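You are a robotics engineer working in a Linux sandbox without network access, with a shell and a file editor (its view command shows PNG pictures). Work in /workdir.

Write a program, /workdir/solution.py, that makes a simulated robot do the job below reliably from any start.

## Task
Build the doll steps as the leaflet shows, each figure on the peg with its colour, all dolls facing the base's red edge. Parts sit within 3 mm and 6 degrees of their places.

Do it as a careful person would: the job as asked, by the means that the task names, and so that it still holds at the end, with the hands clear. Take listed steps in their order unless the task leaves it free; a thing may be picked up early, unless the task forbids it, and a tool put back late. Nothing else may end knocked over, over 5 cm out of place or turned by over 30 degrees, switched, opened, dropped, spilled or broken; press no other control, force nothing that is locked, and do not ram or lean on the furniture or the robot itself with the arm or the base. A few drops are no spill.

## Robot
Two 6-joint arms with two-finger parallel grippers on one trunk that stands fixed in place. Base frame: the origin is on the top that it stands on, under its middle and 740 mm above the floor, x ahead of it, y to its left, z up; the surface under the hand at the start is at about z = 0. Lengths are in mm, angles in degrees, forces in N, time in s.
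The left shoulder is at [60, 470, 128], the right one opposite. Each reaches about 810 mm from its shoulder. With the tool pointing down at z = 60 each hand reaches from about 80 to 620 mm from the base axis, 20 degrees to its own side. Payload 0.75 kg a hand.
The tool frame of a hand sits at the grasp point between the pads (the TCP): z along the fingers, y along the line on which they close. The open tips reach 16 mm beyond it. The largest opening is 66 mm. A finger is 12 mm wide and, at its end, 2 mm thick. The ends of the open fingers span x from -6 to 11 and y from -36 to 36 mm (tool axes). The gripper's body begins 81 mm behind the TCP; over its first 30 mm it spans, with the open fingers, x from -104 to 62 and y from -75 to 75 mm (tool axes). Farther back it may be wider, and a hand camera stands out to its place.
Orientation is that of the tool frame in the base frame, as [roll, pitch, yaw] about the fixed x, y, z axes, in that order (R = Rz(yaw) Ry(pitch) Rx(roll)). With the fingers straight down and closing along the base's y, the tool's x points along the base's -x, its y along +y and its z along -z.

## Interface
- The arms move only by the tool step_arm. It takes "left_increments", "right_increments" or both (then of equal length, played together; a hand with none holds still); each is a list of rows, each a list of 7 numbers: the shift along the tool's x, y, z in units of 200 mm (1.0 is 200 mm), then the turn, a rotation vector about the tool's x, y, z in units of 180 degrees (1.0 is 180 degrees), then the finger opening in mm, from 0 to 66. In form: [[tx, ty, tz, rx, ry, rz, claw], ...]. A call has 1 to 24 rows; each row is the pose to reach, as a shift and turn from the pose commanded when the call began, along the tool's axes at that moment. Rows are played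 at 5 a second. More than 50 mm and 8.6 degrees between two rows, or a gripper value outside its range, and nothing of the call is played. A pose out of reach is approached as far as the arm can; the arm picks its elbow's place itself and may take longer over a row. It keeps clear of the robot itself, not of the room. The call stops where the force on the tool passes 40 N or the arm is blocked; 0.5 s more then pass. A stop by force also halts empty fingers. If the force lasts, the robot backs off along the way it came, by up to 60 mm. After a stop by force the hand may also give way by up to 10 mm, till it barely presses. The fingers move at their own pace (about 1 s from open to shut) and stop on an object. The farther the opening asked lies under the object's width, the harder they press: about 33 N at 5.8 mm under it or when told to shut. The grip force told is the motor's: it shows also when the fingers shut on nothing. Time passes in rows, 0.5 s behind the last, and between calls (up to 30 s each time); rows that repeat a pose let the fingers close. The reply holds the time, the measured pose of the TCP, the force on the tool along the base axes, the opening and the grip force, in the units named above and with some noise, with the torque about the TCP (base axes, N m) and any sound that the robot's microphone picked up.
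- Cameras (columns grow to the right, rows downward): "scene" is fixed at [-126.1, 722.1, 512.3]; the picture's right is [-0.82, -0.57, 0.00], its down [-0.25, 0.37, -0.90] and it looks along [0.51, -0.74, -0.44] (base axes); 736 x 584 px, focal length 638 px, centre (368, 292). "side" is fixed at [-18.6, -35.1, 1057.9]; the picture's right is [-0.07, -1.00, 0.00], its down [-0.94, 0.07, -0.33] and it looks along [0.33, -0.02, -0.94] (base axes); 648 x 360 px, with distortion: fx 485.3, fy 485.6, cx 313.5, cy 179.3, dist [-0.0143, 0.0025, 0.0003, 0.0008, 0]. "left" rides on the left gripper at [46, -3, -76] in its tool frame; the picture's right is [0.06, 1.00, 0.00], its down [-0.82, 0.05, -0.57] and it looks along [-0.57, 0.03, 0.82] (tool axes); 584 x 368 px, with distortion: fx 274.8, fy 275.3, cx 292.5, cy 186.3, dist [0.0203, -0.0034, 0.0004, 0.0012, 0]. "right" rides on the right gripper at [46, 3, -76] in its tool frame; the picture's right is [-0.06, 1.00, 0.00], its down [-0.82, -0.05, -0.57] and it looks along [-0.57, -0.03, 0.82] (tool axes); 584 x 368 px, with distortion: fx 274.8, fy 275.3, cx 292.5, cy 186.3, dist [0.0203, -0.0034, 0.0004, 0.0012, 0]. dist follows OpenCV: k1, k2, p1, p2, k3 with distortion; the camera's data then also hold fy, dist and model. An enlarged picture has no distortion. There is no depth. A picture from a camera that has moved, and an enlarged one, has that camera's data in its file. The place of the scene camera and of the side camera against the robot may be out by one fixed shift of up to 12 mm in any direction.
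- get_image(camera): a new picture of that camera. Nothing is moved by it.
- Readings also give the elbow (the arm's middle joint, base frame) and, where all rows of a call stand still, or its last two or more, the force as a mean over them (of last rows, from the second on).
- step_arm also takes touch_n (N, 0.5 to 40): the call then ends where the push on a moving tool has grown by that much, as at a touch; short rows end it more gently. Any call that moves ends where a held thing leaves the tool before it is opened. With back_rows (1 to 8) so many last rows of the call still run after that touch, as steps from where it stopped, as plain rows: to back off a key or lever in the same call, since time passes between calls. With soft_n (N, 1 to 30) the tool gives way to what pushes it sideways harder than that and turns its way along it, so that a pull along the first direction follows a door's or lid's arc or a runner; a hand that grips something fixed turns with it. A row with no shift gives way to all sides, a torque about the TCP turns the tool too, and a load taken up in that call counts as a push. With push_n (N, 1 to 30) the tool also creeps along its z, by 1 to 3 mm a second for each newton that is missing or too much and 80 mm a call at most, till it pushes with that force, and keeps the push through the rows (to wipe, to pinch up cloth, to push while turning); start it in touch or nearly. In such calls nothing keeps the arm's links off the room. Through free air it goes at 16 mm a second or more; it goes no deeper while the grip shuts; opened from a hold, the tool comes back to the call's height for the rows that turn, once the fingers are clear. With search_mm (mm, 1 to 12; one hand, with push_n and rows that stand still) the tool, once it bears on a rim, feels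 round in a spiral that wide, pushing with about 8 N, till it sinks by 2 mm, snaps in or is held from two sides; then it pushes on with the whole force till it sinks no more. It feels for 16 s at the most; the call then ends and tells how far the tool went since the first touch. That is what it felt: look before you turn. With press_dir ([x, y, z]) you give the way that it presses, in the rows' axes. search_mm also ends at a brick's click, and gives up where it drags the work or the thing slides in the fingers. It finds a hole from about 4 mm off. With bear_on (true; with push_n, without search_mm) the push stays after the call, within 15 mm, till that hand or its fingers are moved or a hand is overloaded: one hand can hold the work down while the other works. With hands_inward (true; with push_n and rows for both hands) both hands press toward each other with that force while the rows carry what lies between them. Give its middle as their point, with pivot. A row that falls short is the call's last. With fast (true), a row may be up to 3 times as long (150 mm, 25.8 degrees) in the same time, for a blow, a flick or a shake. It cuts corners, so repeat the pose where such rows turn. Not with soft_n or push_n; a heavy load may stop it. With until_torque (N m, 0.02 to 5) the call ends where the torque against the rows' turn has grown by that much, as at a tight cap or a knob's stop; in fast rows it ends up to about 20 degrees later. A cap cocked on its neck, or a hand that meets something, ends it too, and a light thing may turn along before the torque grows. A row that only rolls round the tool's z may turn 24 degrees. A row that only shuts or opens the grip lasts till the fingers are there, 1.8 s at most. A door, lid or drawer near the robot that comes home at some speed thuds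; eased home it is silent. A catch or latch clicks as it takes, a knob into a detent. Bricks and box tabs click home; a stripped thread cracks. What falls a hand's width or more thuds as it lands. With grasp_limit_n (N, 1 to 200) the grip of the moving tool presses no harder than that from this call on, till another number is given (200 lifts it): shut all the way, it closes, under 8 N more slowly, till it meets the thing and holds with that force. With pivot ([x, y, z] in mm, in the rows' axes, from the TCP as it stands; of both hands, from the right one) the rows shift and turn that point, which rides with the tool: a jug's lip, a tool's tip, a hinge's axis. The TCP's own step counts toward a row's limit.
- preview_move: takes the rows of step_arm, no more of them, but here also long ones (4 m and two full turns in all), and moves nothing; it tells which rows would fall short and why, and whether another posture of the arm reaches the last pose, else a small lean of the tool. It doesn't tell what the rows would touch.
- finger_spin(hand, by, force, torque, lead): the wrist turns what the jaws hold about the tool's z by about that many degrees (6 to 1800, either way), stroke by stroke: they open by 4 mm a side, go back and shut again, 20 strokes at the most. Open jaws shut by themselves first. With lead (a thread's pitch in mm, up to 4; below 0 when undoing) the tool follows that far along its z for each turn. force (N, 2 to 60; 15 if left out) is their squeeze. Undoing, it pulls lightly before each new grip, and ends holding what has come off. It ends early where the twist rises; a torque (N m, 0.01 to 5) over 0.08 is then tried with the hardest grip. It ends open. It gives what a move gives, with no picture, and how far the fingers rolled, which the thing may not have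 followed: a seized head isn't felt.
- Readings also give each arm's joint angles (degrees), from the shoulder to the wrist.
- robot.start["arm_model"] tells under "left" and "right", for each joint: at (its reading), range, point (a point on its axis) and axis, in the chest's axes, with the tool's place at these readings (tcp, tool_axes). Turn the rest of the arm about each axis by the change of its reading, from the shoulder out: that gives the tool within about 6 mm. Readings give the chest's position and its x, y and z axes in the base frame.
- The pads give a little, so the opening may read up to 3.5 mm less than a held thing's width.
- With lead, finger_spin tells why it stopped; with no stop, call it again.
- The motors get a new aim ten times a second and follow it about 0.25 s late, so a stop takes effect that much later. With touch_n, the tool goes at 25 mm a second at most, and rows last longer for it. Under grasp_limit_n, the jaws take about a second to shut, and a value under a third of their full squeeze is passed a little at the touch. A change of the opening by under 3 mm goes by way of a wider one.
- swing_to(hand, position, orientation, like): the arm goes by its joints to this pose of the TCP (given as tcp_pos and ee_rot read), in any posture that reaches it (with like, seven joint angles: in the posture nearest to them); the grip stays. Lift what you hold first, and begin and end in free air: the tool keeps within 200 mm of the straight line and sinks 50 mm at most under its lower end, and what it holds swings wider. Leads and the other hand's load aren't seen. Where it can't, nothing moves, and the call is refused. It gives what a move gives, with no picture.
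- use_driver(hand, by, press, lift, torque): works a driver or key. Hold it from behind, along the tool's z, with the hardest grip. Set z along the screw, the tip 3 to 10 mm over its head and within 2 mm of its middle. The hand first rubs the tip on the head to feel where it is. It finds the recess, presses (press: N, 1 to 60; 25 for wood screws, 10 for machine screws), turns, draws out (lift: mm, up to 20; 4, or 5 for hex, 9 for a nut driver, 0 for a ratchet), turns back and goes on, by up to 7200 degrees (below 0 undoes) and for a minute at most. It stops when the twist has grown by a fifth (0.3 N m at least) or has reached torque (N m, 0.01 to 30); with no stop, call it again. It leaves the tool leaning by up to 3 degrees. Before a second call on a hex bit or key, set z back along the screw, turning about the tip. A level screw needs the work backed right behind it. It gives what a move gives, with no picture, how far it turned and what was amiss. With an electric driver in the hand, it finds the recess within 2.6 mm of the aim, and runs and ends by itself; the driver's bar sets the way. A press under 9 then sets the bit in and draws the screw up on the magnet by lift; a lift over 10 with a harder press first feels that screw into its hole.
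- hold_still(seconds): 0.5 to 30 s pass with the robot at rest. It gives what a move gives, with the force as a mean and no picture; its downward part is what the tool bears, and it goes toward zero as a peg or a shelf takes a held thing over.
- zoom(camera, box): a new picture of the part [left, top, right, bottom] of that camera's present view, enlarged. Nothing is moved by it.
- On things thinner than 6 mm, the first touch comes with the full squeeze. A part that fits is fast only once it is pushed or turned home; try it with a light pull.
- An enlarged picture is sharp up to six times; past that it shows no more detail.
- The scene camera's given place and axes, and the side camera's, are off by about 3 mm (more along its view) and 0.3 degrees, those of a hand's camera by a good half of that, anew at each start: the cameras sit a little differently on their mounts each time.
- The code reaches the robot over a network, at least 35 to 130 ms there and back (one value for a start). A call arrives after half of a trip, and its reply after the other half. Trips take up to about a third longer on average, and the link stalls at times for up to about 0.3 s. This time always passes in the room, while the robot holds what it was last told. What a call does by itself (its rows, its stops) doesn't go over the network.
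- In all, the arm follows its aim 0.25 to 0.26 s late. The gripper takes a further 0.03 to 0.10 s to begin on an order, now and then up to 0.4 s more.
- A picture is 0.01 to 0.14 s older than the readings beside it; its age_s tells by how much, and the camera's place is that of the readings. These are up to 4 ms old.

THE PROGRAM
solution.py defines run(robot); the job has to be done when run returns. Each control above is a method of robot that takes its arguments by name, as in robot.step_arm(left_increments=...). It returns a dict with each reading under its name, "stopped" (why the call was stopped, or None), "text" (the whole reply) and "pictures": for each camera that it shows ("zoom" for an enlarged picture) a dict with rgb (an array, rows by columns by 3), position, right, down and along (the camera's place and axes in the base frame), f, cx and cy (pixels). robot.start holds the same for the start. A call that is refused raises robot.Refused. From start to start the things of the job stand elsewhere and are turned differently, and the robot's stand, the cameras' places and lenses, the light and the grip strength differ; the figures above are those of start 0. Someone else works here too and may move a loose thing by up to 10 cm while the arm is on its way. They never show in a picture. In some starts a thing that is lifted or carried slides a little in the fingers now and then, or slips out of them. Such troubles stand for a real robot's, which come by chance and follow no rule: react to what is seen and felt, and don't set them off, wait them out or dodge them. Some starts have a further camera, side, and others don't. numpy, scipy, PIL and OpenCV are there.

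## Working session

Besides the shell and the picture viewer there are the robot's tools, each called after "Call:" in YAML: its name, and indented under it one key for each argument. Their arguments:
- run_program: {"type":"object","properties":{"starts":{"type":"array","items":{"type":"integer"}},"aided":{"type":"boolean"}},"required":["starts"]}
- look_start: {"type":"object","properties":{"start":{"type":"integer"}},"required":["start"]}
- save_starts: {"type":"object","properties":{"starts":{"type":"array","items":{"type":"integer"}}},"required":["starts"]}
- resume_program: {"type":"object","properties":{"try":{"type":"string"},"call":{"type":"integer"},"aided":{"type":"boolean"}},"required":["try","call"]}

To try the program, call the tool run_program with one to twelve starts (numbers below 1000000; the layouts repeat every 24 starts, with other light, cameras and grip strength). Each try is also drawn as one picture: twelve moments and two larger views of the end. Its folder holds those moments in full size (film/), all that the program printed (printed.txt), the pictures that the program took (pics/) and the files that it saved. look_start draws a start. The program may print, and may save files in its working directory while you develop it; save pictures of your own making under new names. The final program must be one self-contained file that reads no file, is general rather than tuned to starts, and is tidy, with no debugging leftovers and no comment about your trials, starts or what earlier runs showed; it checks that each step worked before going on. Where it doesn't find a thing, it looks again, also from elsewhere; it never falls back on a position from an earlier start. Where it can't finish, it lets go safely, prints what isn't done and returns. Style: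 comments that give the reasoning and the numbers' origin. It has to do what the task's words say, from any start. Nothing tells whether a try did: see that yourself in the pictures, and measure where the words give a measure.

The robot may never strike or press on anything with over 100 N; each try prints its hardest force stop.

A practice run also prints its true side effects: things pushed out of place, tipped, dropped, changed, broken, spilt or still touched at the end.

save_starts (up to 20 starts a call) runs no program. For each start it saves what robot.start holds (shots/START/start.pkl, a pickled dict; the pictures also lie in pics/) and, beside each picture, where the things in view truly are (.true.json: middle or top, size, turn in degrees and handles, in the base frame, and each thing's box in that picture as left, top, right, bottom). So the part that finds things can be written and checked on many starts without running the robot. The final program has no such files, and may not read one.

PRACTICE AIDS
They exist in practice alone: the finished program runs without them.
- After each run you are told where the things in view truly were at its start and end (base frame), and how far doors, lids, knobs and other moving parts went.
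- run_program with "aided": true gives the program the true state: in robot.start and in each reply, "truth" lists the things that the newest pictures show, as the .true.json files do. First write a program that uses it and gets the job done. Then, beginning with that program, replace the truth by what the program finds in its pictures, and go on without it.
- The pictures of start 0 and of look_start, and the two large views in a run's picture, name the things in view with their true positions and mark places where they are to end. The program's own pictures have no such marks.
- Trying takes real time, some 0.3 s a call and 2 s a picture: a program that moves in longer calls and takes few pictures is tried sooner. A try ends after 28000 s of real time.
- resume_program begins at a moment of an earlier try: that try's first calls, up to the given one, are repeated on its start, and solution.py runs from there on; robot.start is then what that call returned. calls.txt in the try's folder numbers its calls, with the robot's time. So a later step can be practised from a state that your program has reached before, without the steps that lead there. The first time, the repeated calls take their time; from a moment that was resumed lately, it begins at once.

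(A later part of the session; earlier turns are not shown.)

Call:
run_program:
  starts: [92,89,79,83,74,76,78,81,91,95]

```text
start 92: the program ran to its end; ended at 1484 s after 1710 calls; force stops 0; side effects: none; picture: runs/025_start92/film.png
truly, at the start (base frame, mm): grooved base middle [270.0, -6.0, 28.0], turned 168.0 degrees; stepped side middle [430.0, -194.0, 78.0], turned -89.0 degrees; stepped side middle [430.0, -249.0, 78.0], turned -89.0 degrees; green tread middle [398.0, 286.0, 35.0], turned -89.0 degrees; yellow doll middle [149.0, -240.0, 12.0], turned -80.0 degrees; blue doll middle [374.0, -307.0, 48.0], turned 26.0 degrees; pink doll middle [385.0, -434.0, 48.0], turned 126.0 degrees; white doll middle [510.0, -100.0, 48.0], turned -99.0 degrees; yellow tread middle [230.0, 284.0, 35.0], turned -89.0 degrees; purple doll middle [143.0, -286.0, 30.0], turned -128.0 degrees; green doll middle [289.0, -360.0, 48.0], turned 98.0 degrees; orange doll middle [451.0, -130.0, 48.0], turned 59.0 degrees; red tread middle [314.0, 285.0, 35.0], turned -89.0 degrees; red doll middle [137.0, -424.0, 50.0], turned -28.0 degrees; toy water pot middle [222.0, -374.0, 48.0], turned 41.0 degrees; black doll middle [155.0, -364.0, 35.0], turned -84.0 degrees
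truly, at the end (base frame, mm): grooved base middle [319.0, -3.0, 28.0], turned -31.0 degrees; stepped side middle [224.0, 56.0, 89.0], turned -31.0 degrees; stepped side middle [415.0, -61.0, 89.0], turned -31.0 degrees; green tread middle [292.0, -48.0, 73.0], turned -31.0 degrees; yellow doll middle [217.0, -9.0, 103.0], turned -32.0 degrees; blue doll middle [265.0, -38.0, 103.0], turned -31.0 degrees; pink doll middle [313.0, -67.0, 103.0], turned -31.0 degrees; white doll middle [360.0, -96.0, 103.0], turned -31.0 degrees; yellow tread middle [320.0, -2.0, 109.0], turned -31.0 degrees; purple doll middle [260.0, 27.0, 139.0], turned -33.0 degrees; green doll middle [317.0, -8.0, 139.0], turned -32.0 degrees; orange doll middle [374.0, -41.0, 139.0], turned -32.0 degrees; red tread middle [348.0, 44.0, 145.0], turned -31.0 degrees; red doll middle [137.0, -423.0, 50.0], turned -25.0 degrees; toy water pot middle [345.0, 39.0, 175.0], turned 69.0 degrees; black doll middle [401.0, 5.0, 180.0], turned -32.0 degrees
Trying again, as no hand reaches the red doll.
Trying again, as no hand reaches the red doll.
Trying again, as the fingers missed the base.
Trying again, as no hand reaches the red doll.
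Trying again, as no hand reaches the red doll.
Trying again, as no hand reaches the red doll.
Trying again, as no hand reaches the red doll.
Trying again, as no hand reaches the red doll.
Trying again, as no hand reaches the red doll.
Trying again, as no hand reaches the red doll.
Trying again, as no hand reaches the red doll.
Trying again, as no hand reaches the red doll.
Trying again, as no hand reaches the red doll.
Trying again, as no hand reaches the red doll.
Trying again, as no hand reaches the red doll.
STOPPED by the development cap
cpu 264 s, real 3080 s

start 89: the program ran to its end; ended at 1159 s after 1242 calls; force stops 0; side effects: none; picture: runs/025_start89/film.png
truly, at the start (base frame, mm): grooved base middle [335.0, 40.0, 28.0], turned -90.0 degrees; stepped side middle [428.0, -144.0, 78.0], turned -90.0 degrees; stepped side middle [429.0, -199.0, 78.0], turned -90.0 degrees; green tread middle [399.0, 336.0, 35.0], turned -90.0 degrees; yellow doll middle [513.0, 55.0, 48.0], turned 10.0 degrees; blue doll middle [360.0, -442.0, 12.0], turned -171.0 degrees; pink doll middle [481.0, -322.0, 48.0], turned -106.0 degrees; white doll middle [162.0, 47.0, 30.0], turned 137.0 degrees; yellow tread middle [231.0, 335.0, 35.0], turned -90.0 degrees; purple doll middle [472.0, -253.0, 48.0], turned 38.0 degrees; green doll middle [161.0, -190.0, 30.0], turned 116.0 degrees; orange doll middle [321.0, -413.0, 30.0], turned 136.0 degrees; red tread middle [315.0, 335.0, 35.0], turned -90.0 degrees; red doll middle [156.0, -439.0, 51.0], turned 106.0 degrees; toy water pot middle [201.0, -15.0, 48.0], turned 136.0 degrees; black doll middle [354.0, -299.0, 53.0], turned -140.0 degrees
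truly, at the end (base frame, mm): grooved base middle [323.0, 32.0, 28.0], turned -32.0 degrees; stepped side middle [228.0, 93.0, 89.0], turned -32.0 degrees; stepped side middle [417.0, -28.0, 89.0], turned -32.0 degrees; green tread middle [294.0, -13.0, 73.0], turned -32.0 degrees; yellow doll middle [220.0, 27.0, 103.0], turned -32.0 degrees; blue doll middle [267.0, -3.0, 103.0], turned -33.0 degrees; pink doll middle [315.0, -33.0, 103.0], turned -32.0 degrees; white doll middle [362.0, -63.0, 103.0], turned -33.0 degrees; yellow tread middle [323.0, 33.0, 109.0], turned -32.0 degrees; purple doll middle [264.0, 63.0, 139.0], turned -32.0 degrees; green doll middle [320.0, 28.0, 139.0], turned -33.0 degrees; orange doll middle [375.0, -7.0, 139.0], turned -32.0 degrees; red tread middle [352.0, 78.0, 145.0], turned -32.0 degrees; red doll middle [293.0, 108.0, 179.0], turned -34.0 degrees; toy water pot middle [349.0, 73.0, 175.0], turned 125.0 degrees; black doll middle [405.0, 38.0, 180.0], turned -32.0 degrees
Trying again, as no hand reaches the red doll.
The doll steps are built.
cpu 205 s, real 2307 s

start 79: the program ran to its end; ended at 1287 s after 1432 calls; force stops 0; side effects: none; picture: runs/025_start79/film.png
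truly, at the start (base frame, mm): grooved base middle [329.0, -2.0, 28.0], turned -90.0 degrees; stepped side middle [421.0, -187.0, 78.0], turned -90.0 degrees; stepped side middle [421.0, -242.0, 78.0], turned -90.0 degrees; green tread middle [395.0, 293.0, 35.0], turned -90.0 degrees; yellow doll middle [389.0, -382.0, 48.0], turned 134.0 degrees; blue doll middle [356.0, -459.0, 30.0], turned 40.0 degrees; pink doll middle [131.0, -316.0, 30.0], turned -32.0 degrees; white doll middle [203.0, 68.0, 48.0], turned -68.0 degrees; yellow tread middle [227.0, 293.0, 35.0], turned -90.0 degrees; purple doll middle [467.0, -57.0, 48.0], turned -171.0 degrees; green doll middle [127.0, -139.0, 30.0], turned 171.0 degrees; orange doll middle [160.0, -198.0, 30.0], turned -44.0 degrees; red tread middle [311.0, 293.0, 35.0], turned -90.0 degrees; red doll middle [263.0, -504.0, 11.0], turned 153.0 degrees; toy water pot middle [203.0, -451.0, 30.0], turned -125.0 degrees; black doll middle [533.0, -290.0, 35.0], turned -161.0 degrees
truly, at the end (base frame, mm): grooved base middle [312.0, -3.0, 28.0], turned -31.0 degrees; stepped side middle [216.0, 55.0, 89.0], turned -31.0 degrees; stepped side middle [409.0, -60.0, 89.0], turned -31.0 degrees; green tread middle [285.0, -49.0, 73.0], turned -31.0 degrees; yellow doll middle [210.0, -11.0, 103.0], turned -31.0 degrees; blue doll middle [258.0, -40.0, 103.0], turned -32.0 degrees; pink doll middle [306.0, -69.0, 103.0], turned -31.0 degrees; white doll middle [354.0, -98.0, 103.0], turned -32.0 degrees; yellow tread middle [312.0, -3.0, 109.0], turned -31.0 degrees; purple doll middle [252.0, 26.0, 139.0], turned -32.0 degrees; green doll middle [309.0, -8.0, 139.0], turned -31.0 degrees; orange doll middle [366.0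, -42.0, 139.0], turned -31.0 degrees; red tread middle [340.0, 44.0, 145.0], turned -31.0 degrees; red doll middle [280.0, 73.0, 180.0], turned -31.0 degrees; toy water pot middle [336.0, 38.0, 175.0], turned 106.0 degrees; black doll middle [393.0, 5.0, 180.0], turned -32.0 degrees
Trying again, as no hand reaches the pot.
Trying again, as no hand reaches the pot.
Trying again, as no hand reaches the pot.
Trying again, as no hand reaches the pot.
Trying again, as the fingers missed the red doll.
Trying again, as the fingers missed the red doll.
The doll steps are built.
cpu 222 s, real 2475 s

start 83: the program ran to its end; ended at 1156 s after 1299 calls; force stops 0; side effects: none; picture: runs/025_start83/film.png
truly, at the start (base frame, mm): grooved base middle [329.0, 48.0, 28.0], turned -90.0 degrees; stepped side middle [421.0, -137.0, 78.0], turned -90.0 degrees; stepped side middle [421.0, -192.0, 78.0], turned -90.0 degrees; green tread middle [395.0, 343.0, 35.0], turned -90.0 degrees; yellow doll middle [551.0, -81.0, 30.0], turned 125.0 degrees; blue doll middle [430.0, -346.0, 48.0], turned -67.0 degrees; pink doll middle [295.0, -276.0, 48.0], turned 133.0 degrees; white doll middle [171.0, -206.0, 30.0], turned -95.0 degrees; yellow tread middle [227.0, 343.0, 35.0], turned -90.0 degrees; purple doll middle [147.0, 29.0, 30.0], turned 78.0 degrees; green doll middle [489.0, -256.0, 48.0], turned 24.0 degrees; orange doll middle [207.0, 32.0, 48.0], turned -2.0 degrees; red tread middle [311.0, 343.0, 35.0], turned -90.0 degrees; red doll middle [241.0, -149.0, 53.0], turned 118.0 degrees; toy water pot middle [308.0, -414.0, 30.0], turned -60.0 degrees; black doll middle [154.0, -281.0, 35.0], turned -30.0 degrees
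truly, at the end (base frame, mm): grooved base middle [314.0, 37.0, 28.0], turned -30.0 degrees; stepped side middle [217.0, 94.0, 89.0], turned -30.0 degrees; stepped side middle [411.0, -19.0, 89.0], turned -30.0 degrees; green tread middle [288.0, -9.0, 73.0], turned -30.0 degrees; yellow doll middle [213.0, 29.0, 103.0], turned -30.0 degrees; blue doll middle [261.0, 0.0, 103.0], turned -31.0 degrees; pink doll middle [309.0, -28.0, 103.0], turned -29.0 degrees; white doll middle [358.0, -56.0, 103.0], turned -31.0 degrees; yellow tread middle [314.0, 38.0, 109.0], turned -30.0 degrees; purple doll middle [254.0, 67.0, 139.0], turned -30.0 degrees; green doll middle [311.0, 34.0, 139.0], turned -30.0 degrees; orange doll middle [368.0, 1.0, 139.0], turned -30.0 degrees; red tread middle [341.0, 85.0, 145.0], turned -30.0 degrees; red doll middle [281.0, 112.0, 180.0], turned -30.0 degrees; toy water pot middle [338.0, 79.0, 175.0], turned -127.0 degrees; black doll middle [396.0, 47.0, 180.0], turned -30.0 degrees
Trying again, as the base is not where it was.
The doll steps are built.
cpu 204 s, real 2292 s

start 74: the program ran to its end; ended at 1117 s after 1238 calls; force stops 0; side effects: none; picture: runs/025_start74/film.png
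truly, at the start (base frame, mm): grooved base middle [342.0, 65.0, 28.0], turned -91.0 degrees; stepped side middle [431.0, -122.0, 78.0], turned -91.0 degrees; stepped side middle [430.0, -177.0, 78.0], turned -91.0 degrees; green tread middle [413.0, 359.0, 35.0], turned -91.0 degrees; yellow doll middle [204.0, 62.0, 48.0], turned -64.0 degrees; blue doll middle [503.0, 34.0, 48.0], turned 147.0 degrees; pink doll middle [146.0, -49.0, 12.0], turned 75.0 degrees; white doll middle [467.0, -54.0, 48.0], turned 138.0 degrees; yellow tread middle [245.0, 361.0, 35.0], turned -91.0 degrees; purple doll middle [269.0, -132.0, 48.0], turned 72.0 degrees; green doll middle [402.0, -310.0, 48.0], turned -141.0 degrees; orange doll middle [206.0, -244.0, 48.0], turned -7.0 degrees; red tread middle [329.0, 360.0, 35.0], turned -91.0 degrees; red doll middle [162.0, -140.0, 35.0], turned 98.0 degrees; toy water pot middle [152.0, -283.0, 30.0], turned -89.0 degrees; black doll middle [508.0, -229.0, 53.0], turned 158.0 degrees
truly, at the end (base frame, mm): grooved base middle [330.0, 59.0, 28.0], turned -32.0 degrees; stepped side middle [235.0, 119.0, 89.0], turned -32.0 degrees; stepped side middle [425.0, -1.0, 89.0], turned -32.0 degrees; green tread middle [301.0, 14.0, 73.0], turned -32.0 degrees; yellow doll middle [227.0, 54.0, 103.0], turned -33.0 degrees; blue doll middle [275.0, 24.0, 103.0], turned -33.0 degrees; pink doll middle [322.0, -6.0, 103.0], turned -32.0 degrees; white doll middle [369.0, -35.0, 103.0], turned -33.0 degrees; yellow tread middle [330.0, 59.0, 109.0], turned -32.0 degrees; purple doll middle [270.0, 89.0, 139.0], turned -32.0 degrees; green doll middle [327.0, 54.0, 139.0], turned -33.0 degrees; orange doll middle [382.0, 19.0, 139.0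], turned -32.0 degrees; red tread middle [360.0, 105.0, 145.0], turned -32.0 degrees; red doll middle [301.0, 135.0, 179.0], turned -31.0 degrees; toy water pot middle [356.0, 99.0, 175.0], turned 21.0 degrees; black doll middle [412.0, 65.0, 180.0], turned -32.0 degrees
The doll steps are built.
cpu 206 s, real 2266 s

start 76: the program ran to its end; ended at 1506 s after 1658 calls; force stops 1, the hardest at 43 N; side effects: none; picture: runs/025_start76/film.png
truly, at the start (base frame, mm): grooved base middle [329.0, 48.0, 28.0], turned -90.0 degrees; stepped side middle [421.0, -137.0, 78.0], turned -90.0 degrees; stepped side middle [421.0, -192.0, 78.0], turned -90.0 degrees; green tread middle [395.0, 343.0, 35.0], turned -90.0 degrees; yellow doll middle [147.0, -8.0, 30.0], turned -164.0 degrees; blue doll middle [492.0, -94.0, 48.0], turned 75.0 degrees; pink doll middle [539.0, -253.0, 30.0], turned 34.0 degrees; white doll middle [133.0, 35.0, 12.0], turned -107.0 degrees; yellow tread middle [227.0, 343.0, 35.0], turned -90.0 degrees; purple doll middle [169.0, -99.0, 30.0], turned -85.0 degrees; green doll middle [382.0, -323.0, 48.0], turned 146.0 degrees; orange doll middle [127.0, 111.0, 12.0], turned -89.0 degrees; red tread middle [311.0, 343.0, 35.0], turned -90.0 degrees; red doll middle [477.0, 32.0, 53.0], turned -104.0 degrees; toy water pot middle [145.0, -257.0, 30.0], turned -15.0 degrees; black doll middle [210.0, -411.0, 35.0], turned -12.0 degrees
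truly, at the end (base frame, mm): grooved base middle [318.0, 41.0, 28.0], turned -32.0 degrees; stepped side middle [224.0, 100.0, 89.0], turned -32.0 degrees; stepped side middle [414.0, -18.0, 89.0], turned -32.0 degrees; green tread middle [290.0, -4.0, 73.0], turned -32.0 degrees; yellow doll middle [216.0, 35.0, 103.0], turned -32.0 degrees; blue doll middle [264.0, 5.0, 103.0], turned -33.0 degrees; pink doll middle [311.0, -24.0, 103.0], turned -32.0 degrees; white doll middle [358.0, -53.0, 103.0], turned -33.0 degrees; yellow tread middle [318.0, 41.0, 109.0], turned -32.0 degrees; purple doll middle [259.0, 70.0, 139.0], turned -32.0 degrees; green doll middle [315.0, 36.0, 139.0], turned -32.0 degrees; orange doll middle [372.0, 1.0, 139.0], turned -32.0 degrees; red tread middle [348.0, 87.0, 145.0], turned -32.0 degrees; red doll middle [289.0, 116.0, 179.0], turned -32.0 degrees; toy water pot middle [345.0, 81.0, 175.0], turned -47.0 degrees; black doll middle [401.0, 47.0, 180.0], turned -29.0 degrees
Trying again, as the blue doll is not where it was.
Trying again, as the orange doll is not where it was.
Trying again, as the right arm stopped in row 3 (right hand): the force on the tool passed its limit at 43 N (the readings are from after the stop); the commanded pose is now the measured one.
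The doll steps are built.
cpu 262 s, real 2819 s

start 78: the program ran to its end; ended at 1011 s after 1195 calls; force stops 0; side effects: none; picture: runs/025_start78/film.png
truly, at the start (base frame, mm): grooved base middle [280.0, -5.0, 28.0], turned 88.0 degrees; stepped side middle [421.0, -187.0, 78.0], turned -90.0 degrees; stepped side middle [421.0, -242.0, 78.0], turned -90.0 degrees; green tread middle [395.0, 293.0, 35.0], turned -90.0 degrees; yellow doll middle [130.0, 2.0, 30.0], turned 180.0 degrees; blue doll middle [425.0, -354.0, 48.0], turned 74.0 degrees; pink doll middle [246.0, -257.0, 48.0], turned -146.0 degrees; white doll middle [268.0, -448.0, 30.0], turned 151.0 degrees; yellow tread middle [227.0, 293.0, 35.0], turned -90.0 degrees; purple doll middle [131.0, -99.0, 30.0], turned 17.0 degrees; green doll middle [219.0, -333.0, 48.0], turned 93.0 degrees; orange doll middle [265.0, -385.0, 48.0], turned -171.0 degrees; red tread middle [311.0, 293.0, 35.0], turned -90.0 degrees; red doll middle [544.0, -117.0, 35.0], turned -123.0 degrees; toy water pot middle [158.0, -219.0, 30.0], turned -172.0 degrees; black doll middle [547.0, -172.0, 35.0], turned 159.0 degrees
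truly, at the end (base frame, mm): grooved base middle [314.0, 1.0, 28.0], turned -29.0 degrees; stepped side middle [217.0, 56.0, 89.0], turned -29.0 degrees; stepped side middle [412.0, -54.0, 89.0], turned -29.0 degrees; green tread middle [288.0, -46.0, 73.0], turned -29.0 degrees; yellow doll middle [212.0, -10.0, 103.0], turned -30.0 degrees; blue doll middle [261.0, -37.0, 103.0], turned -29.0 degrees; pink doll middle [310.0, -64.0, 103.0], turned -29.0 degrees; white doll middle [359.0, -92.0, 103.0], turned -30.0 degrees; yellow tread middle [315.0, 2.0, 109.0], turned -29.0 degrees; purple doll middle [254.0, 30.0, 139.0], turned -30.0 degrees; green doll middle [312.0, -3.0, 139.0], turned -29.0 degrees; orange doll middle [369.0, -35.0, 139.0], turned -30.0 degrees; red tread middle [341.0, 48.0, 145.0], turned -30.0 degrees; red doll middle [281.0, 76.0, 180.0], turned -30.0 degrees; toy water pot middle [339.0, 43.0, 175.0], turned -146.0 degrees; black doll middle [396.0, 11.0, 180.0], turned -30.0 degrees
Trying again, as no hand reaches the black doll.
Trying again, as no hand reaches the black doll.
The doll steps are built.
cpu 191 s, real 2161 s

start 81: the program ran to its end; ended at 1085 s after 1159 calls; force stops 0; side effects: none; picture: runs/025_start81/film.png
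truly, at the start (base frame, mm): grooved base middle [415.0, -1.0, 28.0], turned -103.0 degrees; stepped side middle [421.0, -187.0, 78.0], turned -90.0 degrees; stepped side middle [421.0, -242.0, 78.0], turned -90.0 degrees; green tread middle [395.0, 293.0, 35.0], turned -90.0 degrees; yellow doll middle [142.0, -125.0, 12.0], turned 129.0 degrees; blue doll middle [338.0, -412.0, 48.0], turned -117.0 degrees; pink doll middle [198.0, -476.0, 30.0], turned 36.0 degrees; white doll middle [259.0, -479.0, 30.0], turned -133.0 degrees; yellow tread middle [227.0, 293.0, 35.0], turned -90.0 degrees; purple doll middle [153.0, -305.0, 30.0], turned -14.0 degrees; green doll middle [244.0, -415.0, 48.0], turned -78.0 degrees; orange doll middle [237.0, 114.0, 48.0], turned -155.0 degrees; red tread middle [311.0, 293.0, 35.0], turned -90.0 degrees; red doll middle [468.0, -341.0, 53.0], turned -178.0 degrees; toy water pot middle [202.0, -243.0, 48.0], turned 52.0 degrees; black doll middle [218.0, 43.0, 53.0], turned 76.0 degrees
truly, at the end (base frame, mm): grooved base middle [318.0, -1.0, 28.0], turned -32.0 degrees; stepped side middle [223.0, 59.0, 89.0], turned -32.0 degrees; stepped side middle [413.0, -59.0, 89.0], turned -32.0 degrees; green tread middle [290.0, -46.0, 73.0], turned -32.0 degrees; yellow doll middle [216.0, -6.0, 103.0], turned -32.0 degrees; blue doll middle [263.0, -36.0, 103.0], turned -32.0 degrees; pink doll middle [310.0, -66.0, 103.0], turned -32.0 degrees; white doll middle [358.0, -96.0, 103.0], turned -33.0 degrees; yellow tread middle [318.0, 0.0, 109.0], turned -32.0 degrees; purple doll middle [259.0, 29.0, 139.0], turned -33.0 degrees; green doll middle [315.0, -5.0, 139.0], turned -33.0 degrees; orange doll middle [372.0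, -40.0, 139.0], turned -33.0 degrees; red tread middle [347.0, 45.0, 145.0], turned -32.0 degrees; red doll middle [287.0, 75.0, 179.0], turned -32.0 degrees; toy water pot middle [343.0, 40.0, 175.0], turned 39.0 degrees; black doll middle [399.0, 5.0, 180.0], turned -32.0 degrees
The doll steps are built.
cpu 198 s, real 2198 s

start 91: the program ran to its end; ended at 1604 s after 1782 calls; force stops 0; side effects: none; picture: runs/025_start91/film.png
truly, at the start (base frame, mm): grooved base middle [257.0, 20.0, 28.0], turned -16.0 degrees; stepped side middle [421.0, -187.0, 78.0], turned -90.0 degrees; stepped side middle [421.0, -242.0, 78.0], turned -90.0 degrees; green tread middle [395.0, 293.0, 35.0], turned -90.0 degrees; yellow doll middle [298.0, -383.0, 48.0], turned 32.0 degrees; blue doll middle [473.0, -325.0, 48.0], turned -40.0 degrees; pink doll middle [538.0, -255.0, 30.0], turned 23.0 degrees; white doll middle [217.0, -200.0, 48.0], turned -148.0 degrees; yellow tread middle [227.0, 293.0, 35.0], turned -90.0 degrees; purple doll middle [145.0, -325.0, 30.0], turned 85.0 degrees; green doll middle [301.0, -187.0, 48.0], turned 73.0 degrees; orange doll middle [383.0, -388.0, 48.0], turned -127.0 degrees; red tread middle [311.0, 293.0, 35.0], turned -90.0 degrees; red doll middle [156.0, -252.0, 35.0], turned 59.0 degrees; toy water pot middle [410.0, -142.0, 48.0], turned -178.0 degrees; black doll middle [161.0, -150.0, 35.0], turned -131.0 degrees
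truly, at the end (base frame, mm): grooved base middle [317.0, -2.0, 28.0], turned -30.0 degrees; stepped side middle [220.0, 55.0, 89.0], turned -30.0 degrees; stepped side middle [414.0, -58.0, 89.0], turned -30.0 degrees; green tread middle [289.0, -49.0, 73.0], turned -30.0 degrees; yellow doll middle [214.0, -12.0, 103.0], turned -30.0 degrees; blue doll middle [262.0, -40.0, 103.0], turned -30.0 degrees; pink doll middle [311.0, -68.0, 103.0], turned -31.0 degrees; white doll middle [359.0, -96.0, 103.0], turned -31.0 degrees; yellow tread middle [317.0, -1.0, 109.0], turned -30.0 degrees; purple doll middle [256.0, 27.0, 139.0], turned -30.0 degrees; green doll middle [313.0, -7.0, 139.0], turned -31.0 degrees; orange doll middle [371.0, -40.0, 139.0], turned -30.0 degrees; red tread middle [344.0, 45.0, 145.0], turned -30.0 degrees; red doll middle [284.0, 74.0, 180.0], turned -28.0 degrees; toy water pot middle [342.0, 40.0, 175.0], turned -66.0 degrees; black doll middle [398.0, 7.0, 180.0], turned -30.0 degrees
The doll steps are built.
cpu 259 s, real 3008 s

start 95: the program ran to its end; ended at 1167 s after 1385 calls; force stops 0; side effects: none; picture: runs/025_start95/film.png
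truly, at the start (base frame, mm): grooved base middle [255.0, 33.0, 28.0], turned -164.0 degrees; stepped side middle [426.0, -180.0, 78.0], turned -89.0 degrees; stepped side middle [427.0, -235.0, 78.0], turned -89.0 degrees; green tread middle [392.0, 299.0, 35.0], turned -89.0 degrees; yellow doll middle [181.0, -360.0, 30.0], turned 104.0 degrees; blue doll middle [222.0, -308.0, 48.0], turned 62.0 degrees; pink doll middle [131.0, -134.0, 30.0], turned -151.0 degrees; white doll middle [575.0, -271.0, 12.0], turned -103.0 degrees; yellow tread middle [224.0, 297.0, 35.0], turned -89.0 degrees; purple doll middle [530.0, -90.0, 30.0], turned 114.0 degrees; green doll middle [225.0, -466.0, 30.0], turned 17.0 degrees; orange doll middle [283.0, -147.0, 48.0], turned 78.0 degrees; red tread middle [308.0, 298.0, 35.0], turned -89.0 degrees; red doll middle [462.0, -36.0, 53.0], turned 8.0 degrees; toy water pot middle [443.0, -371.0, 48.0], turned -159.0 degrees; black doll middle [389.0, -282.0, 53.0], turned 53.0 degrees
truly, at the end (base frame, mm): grooved base middle [319.0, 7.0, 28.0], turned -33.0 degrees; stepped side middle [225.0, 69.0, 89.0], turned -33.0 degrees; stepped side middle [413.0, -54.0, 89.0], turned -33.0 degrees; green tread middle [289.0, -38.0, 73.0], turned -33.0 degrees; yellow doll middle [216.0, 3.0, 103.0], turned -34.0 degrees; blue doll middle [263.0, -27.0, 103.0], turned -34.0 degrees; pink doll middle [310.0, -58.0, 103.0], turned -33.0 degrees; white doll middle [356.0, -88.0, 103.0], turned -33.0 degrees; yellow tread middle [319.0, 7.0, 109.0], turned -33.0 degrees; purple doll middle [261.0, 39.0, 139.0], turned -34.0 degrees; green doll middle [315.0, 2.0, 139.0], turned -34.0 degrees; orange doll middle [371.0, -34.0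, 139.0], turned -35.0 degrees; red tread middle [349.0, 52.0, 145.0], turned -33.0 degrees; red doll middle [291.0, 83.0, 179.0], turned -34.0 degrees; toy water pot middle [346.0, 47.0, 175.0], turned -110.0 degrees; black doll middle [401.0, 11.0, 180.0], turned -33.0 degrees
The doll steps are built.
cpu 213 s, real 2378 s
```

```bash
cd /workdir; ls; ls tools; wc -l src/*; ls -d runs/* 2>/dev/null | tail -20
```

```text
pics
runs
shots
solution.py
src
src_old
start0
tools
view
__pycache__
am.py
am2.py
am3.py
am4.py
am5.py
am6.py
ba.py
bp.py
build.py
cal.py
cal2.py
cf.py
col2.py
col3.py
colours.py
cover.py
d1.py
d2.py
dev.py
dry.py
dry2.py
dry3.py
dry4.py
e1.py
e2.py
e3.py
e4.py
ex.py
ex1.py
ex2.py
exp_drop.py
exp_drop2.py
fa0.py
fa1.py
fa2.py
fa3.py
fakerobot.py
fb.py
fb0.py
fb1.py
fb2.py
fb3.py
fb4.py
fb5.py
feas.py
ff.py
ff2.py
g1.py
g2.py
g3.py
g4.py
g5.py
g6.py
g7.py
ins.py
kin.py
lag.py
lag2.py
lag3.py
lag4.py
lb0.py
lb1.py
lb2.py
leaf.py
leaf2.py
lf1.py
lf2.py
lie.py
lp.py
ly1.py
ly2.py
ly3.py
ly4.py
mont.py
mt0.py
mt1.py
ortho.py
p2.sh
p24.sh
pg1.py
pg2.py
pg3.py
pmodel.py
replay.py
rk1.py
rk2.py
rk3.py
rt.py
show.py
sm.py
sub.py
sv.py
sv2.py
sv3.py
t1.py
t2.py
t3.py
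t4.py
tf.py
tr.py
truths.py
truths2.py
ts.py
ts2.py
ts3.py
ts4.py
ts5.py
ts6.py
ts7.py
util.py
wb1.py
wb2.py
wb3.py
wr1.py
xp.py
      0 src/__pycache__
     13 src/_doc.txt
    100 src/a_math.py
    198 src/b_shape.py
    222 src/c_arm.py
    229 src/d_sight.py
    118 src/e_parts.py
    142 src/f_eyes.py
    209 src/f_find.py
    255 src/g_bench.py
    240 src/i_hands.py
    240 src/j_search.py
    283 src/k_plan.py
    340 src/l_job.py
   2589 total
runs/023_start53
runs/023_start62
runs/024_start12
runs/024_start35
runs/024_start39
runs/024_start43
runs/024_start57
runs/024_start64
runs/024_start65
runs/024_start68
runs/025_start74
runs/025_start76
runs/025_start78
runs/025_start79
runs/025_start81
runs/025_start83
runs/025_start89
runs/025_start91
runs/025_start92
runs/025_start95wc: src/__pycache__: Is a directory
```

```bash
cd /workdir; cat src/k_plan.py
```

```text
from j_search import *


def figure_grasps(figure):
    """The ways to hold a figure as it now lies. Widths are those that the shut fingers read."""
    if figure.upright:
        # A doll is taken by its head, the pot by its belly; at 25 degrees the camera sees the face.
        for turn, tilt in product(range(-180, 180, 15), (25, 33, 17, 42, 8, -12, -25)):
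            # Tilted back and gripping with the fingertips, the hand gets nearest to its own foot.
            cost, tips = abs(tilt - 25) / 10, shift(-6, 0, -6) if tilt < 0 else np.eye(4)
            if figure.kind == "doll":
                yield Grasp(cost + abs(turn) / 60, down((0, 0, HEAD_Z), 90 + turn, tilt) @ tips, 19, 37)
            else:
                yield Grasp(cost, down((0, 0, 23), 90, tilt) @ tips, 32, 48, turn * DEG)
        return
    # From above, with the fingertips. Fingers that point to its foot can stand it up: at the best tilt, the
    # hand's housing clears the ground while the figure lies, and the camera does when it stands.
    # A doll is taken by the waist, or by the hem where something else is close to that.
    best, holds = (52, [(0, 31, 21), (4, 10, 29)]) if figure.kind == "doll" else (57, [(0, 19, 32)])
    spin = np.arctan2(-figure.T[2, 0], figure.T[2, 1]) + np.pi
    for (cost, height, width), aside, tilt, roll, short, extra in product(
            holds, (0, -15, 15, -30, 30), (best, best - 8, best + 10, 90, 115, 130), (0, np.pi), (6, 9, 12), (20, 13)):
        cost += abs(aside) / 10 + abs(tilt - best) / 20 + roll / 3 + short / 6 - extra / 10
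        yield Grasp(cost, down((0, 0, height), 90, tilt) @ flat(0, 0, -short, roll), width, width + extra,
                    spin + aside * DEG)


@cache
def working_grasps(part):
    """The ways to hold a side, a tread or the arch for its joint: from above, over its centre of mass."""
    if part.kind == "tread":
        # Rolled a little, the palm keeps off the arch in the next rack. Off its rack, the grip is shallower.
        across = [Grasp(abs(x) / 25 + heading / 180 + abs(tilt - 20) / 10 + abs(roll) / 10 + (z - 11) / 3,
                        down((x, 0, z + 0.4 * abs(roll)), heading, tilt) @ pose(rot_x(roll * DEG)), 51, OPEN)
                  for x, z, heading, tilt, roll in product((0, -25, 25), (11, 18.7), (0, 180), (20, 28, 12, 38),
                                                           (0, -5, 5, -7, 7))]
        # If no finger fits beside it, the tips take a peg near its middle, 1 mm above the board.
        return across + [Grasp(8 + (heading % 180 == 0) * (1 + abs(x) / 10) + tilt / 10,
                               down((x, PEG_Y, TREAD_TOP + 1 + tilt / 12), heading, tilt) @ shift(-3, 0, -16), 7, 24)
                         for x, heading, tilt in product(TREADS[part.name][1].values(), (90, -90, 0, 180), (0, 12))
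                         if abs(x) < 40]
    points, across, width = ([(0, 15, 55), (0, 30, 85)], 90, 8) if part.kind == "side" else ([(0, 0, 94)], 0, 7)
    return [Grasp(k + flip / 180 + abs(tilt - 22) / 10, down(point, across + flip, tilt), width, width + 17)
            for (k, point), flip, tilt in product(enumerate(points), (0, 180), (22, 30, 12, 40))]


@cache
def passing_grasps(kind, away=0):
    """The ways to pick up such a part when it has fallen over, and to hold it for the other hand.

    With away (1 or -1), the hand shifts and leans to one side, off something that the part lies against.
    """
    x, y, z = np.eye(3)
    # Each is a point, the way of the fingers, the line on which they close, and the width there.
    if kind == "tread":
        holds = [((at, 0, 4 - 7 * k), k * z, y, 51) for at, k in product((-65, 65, -100, 100), (-1, 1))]
    elif kind == "side":
        holds = [((0, 15, 20), z, x, 8), ((0, 55, 40), -y, x, 8)]
        for k in (-1, 1):
            holds += [((12.5 * k, 54, 84), -k * x, y, 53), ((12.5 * k, -40, 17.5), -k * x, z, 34)]
    else:
        holds = []
        for a, k in product(np.array([90, 55, 125, 25, 155]) * DEG, (-1, 1)):
            point, out = arch_line(a), unit(64 * np.cos(a) * x + SIDE_X * np.sin(a) * z)
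            holds += [(point + 12 * k * y, -k * y, out, 17), (point, k * out, y, 7)]
    aside = pose(rot_x(15 * DEG * away), (0, 5 * away, 0))
    return [Grasp(3 + abs(tilt) / 20 + short + 6 * abs(away), pose(np.c_[np.cross(line, way), line, way], point)
                  @ aside @ pose(rot_y(tilt * DEG)) @ flat(0, 0, -short, roll), width, min(width + 18, OPEN))
            for (point, way, line, width), tilt, roll, short in product(holds, (0, -20, 20), (0, np.pi), (0, 1.5, 3))]


def hands_apart(one, other):
    """The room between two hands that hold the same part with these grasps."""
    a, b = hand_balls(one.opening), hand_balls(other.opening)
    return np.min(cdist(apply(one.T, a[:, :3]), apply(other.T, b[:, :3])) - a[:, 3:] - b[:, 3])


class Planner(Search):
    """Choosing a grasp and the place to go with it."""

    # Half the base's diagonal, 158 mm, fits between the racks only round this point of the tray.
    HUB = shift(0, -15, TRAY_TOP)

    def site(self):
        """Where the steps are built. Turned by 30 degrees, their front looks at the right shoulder, and
        the left arm lays the treads along their length. Both arms reach best on the robot's middle line."""
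        x, y, z = (self.tray.T @ self.HUB)[:3, 3]
        return self.base.T if self.base.seated else flat(x, y - np.clip(y, -12, 12), z, -30 * DEG)

    def base_path(self):
        """The base's way to its site in steps of 12 mm or 5 degrees: to the hub, round, and on."""
        hub, site = (self.tray.T @ self.HUB)[:3, 3], self.site()
        yaw = yaw_of(self.base.T)
        turn = wrap(yaw_of(site) - yaw)
        stops = [np.r_[self.base.T[:2, 3], hub[2], yaw], np.r_[site[:3, 3], yaw + turn]]
        if abs(turn) > 12 * DEG:
            stops[1:1] = [np.r_[hub, yaw], np.r_[hub, yaw + turn]]
        path = stops[:1]
        for a, b in zip(stops, stops[1:]):
            path += list(np.linspace(a, b, int(np.linalg.norm((b - a) / [12, 12, 12, 5 * DEG]) + 1.8))[1:])
        return [flat(*p) for p in path]

    def by_the_foot(self, points):
        """Whether figures at these points are so near the right arm's foot that the guard may bar the hand."""
        return np.linalg.norm((points - self.right.shoulder)[..., :2], axis=-1) < 160

    def in_the_way(self, points, spare=0):
        """Whether figures at these points would be swept by the base, or not stand handy in front of the steps."""
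        points = np.c_[points[:, :2], np.full(len(points), TRAY_TOP + 10)]
        swept = np.min([self.base.shape.distance(apply(inv(T), points)) for T in self.base_path()], 0)
        return (swept < 45 + spare) | (apply(inv(self.site()), points)[:, 1] > -135 - spare) | self.by_the_foot(points)

    def neighbours(self, part, within):
        """The loose figures within so many mm of the part, the nearest first."""
        loose = [f for f in self.figures.values() if f is not part and f in self.things and not f.seated]
        away = {f: part.shape.distance(apply(inv(part.T), [f.middle]))[0] for f in loose}
        return sorted((f for f in loose if away[f] < within), key=away.get)

    def spots(self, figure):
        """Up to twelve free and level places for a figure, the best first, each with its cost."""
        xy = np.array(list(product(range(130, 541, 15), range(-520, 0, 15))), float)
        ring = 22 * np.array([(np.cos(a), np.sin(a)) for a in np.arange(16) * np.pi / 8])
        heights = Ground([self.room, self.tray]).under(xy[:, None] + np.vstack([ring, ring / 2, [0, 0]]))
        z = np.where(heights[:, 0] > TRAY_TOP / 2, TRAY_TOP, 0)
        column = np.stack([np.c_[xy, z + height, np.full(len(z), 30)] for height in (15, 50)], 1)
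        free = self.room_for(column, (self.room, self.tray, figure)).min(1) + 30
        # At 330 mm from its shoulder, the right hand can come from nearly all sides.
        cost = abs(np.linalg.norm(xy - self.right.shoulder[:2], axis=1) - 330) / 70 + (70 - free) / 12
        good = (abs(heights - z[:, None]).max(1) < 1.5) & (free > 34) & ~self.in_the_way(xy, 15)
        # A figure by the arm's foot may have to be pushed out, which takes room.
        for other in self.neighbours(figure, np.inf):
            good &= ~self.by_the_foot(other.middle) | (np.linalg.norm(xy - other.middle[:2], axis=1) > 220)
        chosen = []
        for i in np.flatnonzero(good)[np.argsort(cost[good])]:
            if len(chosen) < 12 and all(np.linalg.norm(xy[i] - p[:2]) > 50 for _, p in chosen):
                chosen.append((cost[i], np.r_[xy[i], z[i]]))
        return chosen

    def fits(self, arm, part, T, width, ignore=()):
        """The hand's clearance when it brings the part to, or takes it from, the tool pose T."""
        return self.reach(arm, [T, T @ shift(0, 0, -22), T @ BACK, shift(0, 0, LIFT + 3) @ T], width, [part, *ignore])

    def stopovers(self, part):
        """Where a figure can be put down on the way to its peg, as groups of poses, the best group first.

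        It stands where the right hand can take it from the front, as it has to for the peg; or it stands; or,
        if it can't be stood up from where it lies, it lies where the right hand can do that; or it lies elsewhere.
        """
        handy, upright, turnable, lying = groups = [], [], [], []
        grasp = next(figure_grasps(part))
        front = down((0, 0, HEAD_Z if part.kind == "doll" else 23), 90, 25)
        for (cost, p), turn in product(self.spots(part), range(-180, 180, 30)):
            away, cost = np.arctan2(*(p - self.right.shoulder)[1::-1]), cost + abs(turn) / 90
            T = flat(*p, away + (turn - 90) * DEG)
            ready = self.fits(self.right, part, T @ front, 50) > (8 if part.kind == "doll" else 2)
            (handy if ready else upright).append((cost, T))
            if not part.upright:
                R = rot_z(away + np.pi + turn * DEG - np.arctan2(part.T[1, 2], part.T[0, 2])) @ part.T[:3, :3]
                lowest = np.min((part.shape.points - part.shape.centre) @ R[2])
                T = pose(R, p - [0, 0, lowest] - R @ part.shape.centre)
                # It may roll a little when let go, so the grasp has to work at other headings too.
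                ready = all(self.fits(self.right, part, shift(*p) @ flat(0, 0, 0, roll * DEG) @ shift(*-p) @ T
                                      @ flat(0, 0, 0, grasp.spin) @ grasp.T @ shift(0, 0, -3), grasp.opening) > 0.3
                            for roll in (-12, 12))
                # Chance has a say, so that a figure is not laid on the same place for ever.
                (turnable if ready else lying).append((cost + (2 - ready) * self.rng.uniform(), T))
        return [[T for _, T in sorted(group, key=lambda c: c[0])] for group in groups]

    def can_seat(self, arm, part, grasp, seat):
        """A part goes in with the hand over its middle, and a doll with its face toward the camera."""
        hold = grasp.T
        if hold[2, 2] > -np.cos(44 * DEG) or abs(hold[0, 3]) > 40:
            return False
        if part.figure and (arm is not self.right or abs(hold[1, 1]) > np.sin(50 * DEG) or hold[0, 1] > 0):
            return False
        return self.fits(arm, part, seat @ hold, grasp.width + 12) > 0.5

    def seaters(self, arm, part, seat):
        return [g for g in sorted(working_grasps(part), key=lambda g: g.cost) if self.can_seat(arm, part, g, seat)]

    def options(self, part, ignore=()):
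        """The grasps that an arm can reach now, the best first."""
        found = []
        grasps = (figure_grasps(part) if part.figure else
                  sum((passing_grasps(part.kind, away) for away in (0, -1, 1)), working_grasps(part)))
        for grasp, arm in product(grasps, self.arms):
            T = part.T @ flat(0, 0, 0, grasp.spin) @ grasp.T
            room = self.fits(arm, part, T, grasp.opening, ignore) if T[2, 2] < -0.5 else -1
            if room > 0.3:
                usual = self.left if part.kind in ("tread", "arch") else self.right
                found.append((grasp.cost + max(6 - room, 0) / 3 + 2 * (arm is not usual), arm, grasp))
        return [(arm, grasp) for _, arm, grasp in sorted(found, key=lambda o: o[0])]

    def plans(self, part, seat, ignore=()):
        """Each arm and grasp with which the part can go on: straight to the seat if possible, else
        a figure to a stopover and a large part to the other hand."""
        options = self.options(part, ignore)
        if seat is not None:
            yield from ((arm, grasp) for arm, grasp in options if self.can_seat(arm, part, grasp, seat))
        if not part.figure:
            seaters = {arm: self.seaters(self.other(arm), part, seat)[:20] for arm in self.arms}
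            yield from sorted(options, key=lambda o: not any(hands_apart(o[1], g) > 12 for g in seaters[o[0]]))
            return
        for group in self.stopovers(part) if options else ():
            for arm, grasp in options[:60]:
                spin = flat(0, 0, 0, grasp.spin)
                if any(self.fits(arm, part, (T if T[2, 2] > 0.99 else T @ spin) @ grasp.T, grasp.width + 12) > 1.5
                       for T in group):
                    yield arm, grasp

    def takeovers(self, giver, seat):
        """Grasps with which the other hand can take over what the giver holds: first those for the
        joint, then those that leave room for the giver to take it back for the joint."""
        part, hold = giver.held, giver.grasp
        yield from [g for g in self.seaters(self.other(giver), part, seat) if hands_apart(hold, g) > 12][:6]
        back = self.seaters(giver, part, seat)[:6]
        rooms = [(min(hands_apart(hold, g), max(hands_apart(g, b) for b in back), 25) - g.cost
                  - np.linalg.norm(g.T[:3, 3] - part.shape.skin[0].mean(0)) / 20, g)
                 for g in passing_grasps(part.kind) if back and hands_apart(hold, g) > 12]
        yield from [g for _, g in sorted(rooms, key=lambda r: -r[0])[:8]]

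    def meeting(self, giver, grasp):
        """A tool pose for the giver, in free air, at which the other hand reaches the grasp; or None."""
        part, taker, found = giver.held, self.other(giver), []
        for turn in Rotation.random(2500, self.rng).as_matrix():
            T = pose(turn, self.rng.uniform((200, -100, 150), (400, 100, 300)) - turn @ part.shape.centre)
            q = [arm.solve(T @ hold @ back, spare=8)
                 for arm, hold in ((giver, giver.grasp.T), (taker, grasp.T)) for back in (np.eye(4), BACK)]
            if any(p is None for p in q) or max(np.max(abs(q[k] - q[k + 1])) for k in (0, 2)) > 35 * DEG:
                continue
            ours, theirs = self.balls(giver, q[0], OPEN), taker.balls(q[3], OPEN)
            links = np.min(cdist(ours[:, :3], theirs[-13:, :3]) - ours[:, 3:] - theirs[-13:, 3])
            if min(links, self.room_for(np.vstack([ours, theirs]), [part]).min()) > 30:
                # Little swinging of the part, and a taker that looks down, as it was calibrated.
                found.append((np.linalg.norm(q[0] - giver.q) + 2 * (T @ grasp.T)[2, 2], T @ giver.grasp.T))
        return min(found, key=lambda f: f[0])[1] if found else None

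    def sweep(self, arm, figure):
        """A held side's pose behind a figure, and the level push that takes the figure off the arm's foot.

        The side's lower edge runs 5 mm above the tray, where it still catches a figure that lies on the table.
        """
        side, middle = arm.held, figure.middle
        out, found = (middle - arm.shoulder) * [1, 1, 0], []
        level = Ground([self.room, self.tray]).under(middle[:2])
        for turn, length in product(range(-90, 91, 15), (140, 110, 80, 50)):
            way = rot_z(turn * DEG) @ unit(out)
            # The figure must not be jammed against anything, such as the tray's rim.
            track = [(*(middle + s * way)[:2], 16 + (level > 17) * level, 15) for s in range(20, length + 30, 10)]
            room = self.room_for(np.array(track), [self.room, figure, side]).min()
            behind = middle - way * (np.max((middle - apply(figure.T, figure.shape.points)) @ way) + 10)
            cost = max(210 - np.linalg.norm(out + length * way), 0) / 20 + length / 100 + 5 / (abs(room) + 1)
            # The side's end reaches past the figure's middle. Its other end may be raised, over the neighbours.
            for past, pitch, end in product((60, 26, 12, 6, 4, 2), (0, 15, 30, 45), (-1, 1)):
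                high = past * np.tan(pitch * DEG)
                start = (flat(*behind[:2], TRAY_TOP + 5, np.arctan2(way[1], way[0]) + np.pi * (end * turn < 0))
                         @ shift(0, end * past, 0) @ pose(rot_x(-end * pitch * DEG)) @ shift(0, -end * 81, 0))
                if room > 0 and TRAY_TOP + high < middle[2] + 10:
                    found.append((cost + abs(turn) / 60 + high / 8 + 6 / past, start, length * way))
        for _, start, push in sorted(found, key=lambda f: f[0]):
            poses = [shift(0, 0, 70) @ start, *(shift(*s * push) @ start for s in np.linspace(0, 1, 8))]
            if self.reach(arm, [T @ inv(side.local) for T in poses], arm.width, [side, figure]) > 4:
                edges = np.vstack([apply(T, side.shape.points[::5]) for T in poses])
                if self.room_for(np.c_[edges, np.zeros(len(edges))], [side, figure]).min() > 4:
                    return start, push
        raise NoWay(f"there is no room to push the {figure.name} out")

    def base_stroke(self):
        """The arm, the grasp on a groove's outer wall, and the poses of the longest drag along the path."""
        path, best = self.base_path(), (1, None)
        for arm, x, y, heading, tilt in product(self.arms[::-1], (-122.5, 122.5), (0, -30, 30, -60, 60),
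                                                (-90, 90), (25, 10)):
            T, steps = down((x, y, BASE_TOP + 9), heading, tilt), 0
            while steps < len(path) and self.reach(
                    arm, [path[max(steps - 1, 0)] @ T, path[steps] @ T, path[steps] @ T @ BACK], 15, [self.base]) > 2:
                steps += 1
            if steps > best[0]:
                best = (steps, (arm, Grasp(0, T, 11, 15), path[:steps]))
            if steps == len(path):
                break
        if best[1] is None:
            raise NoWay("no hand reaches the base")
        return best[1]
```

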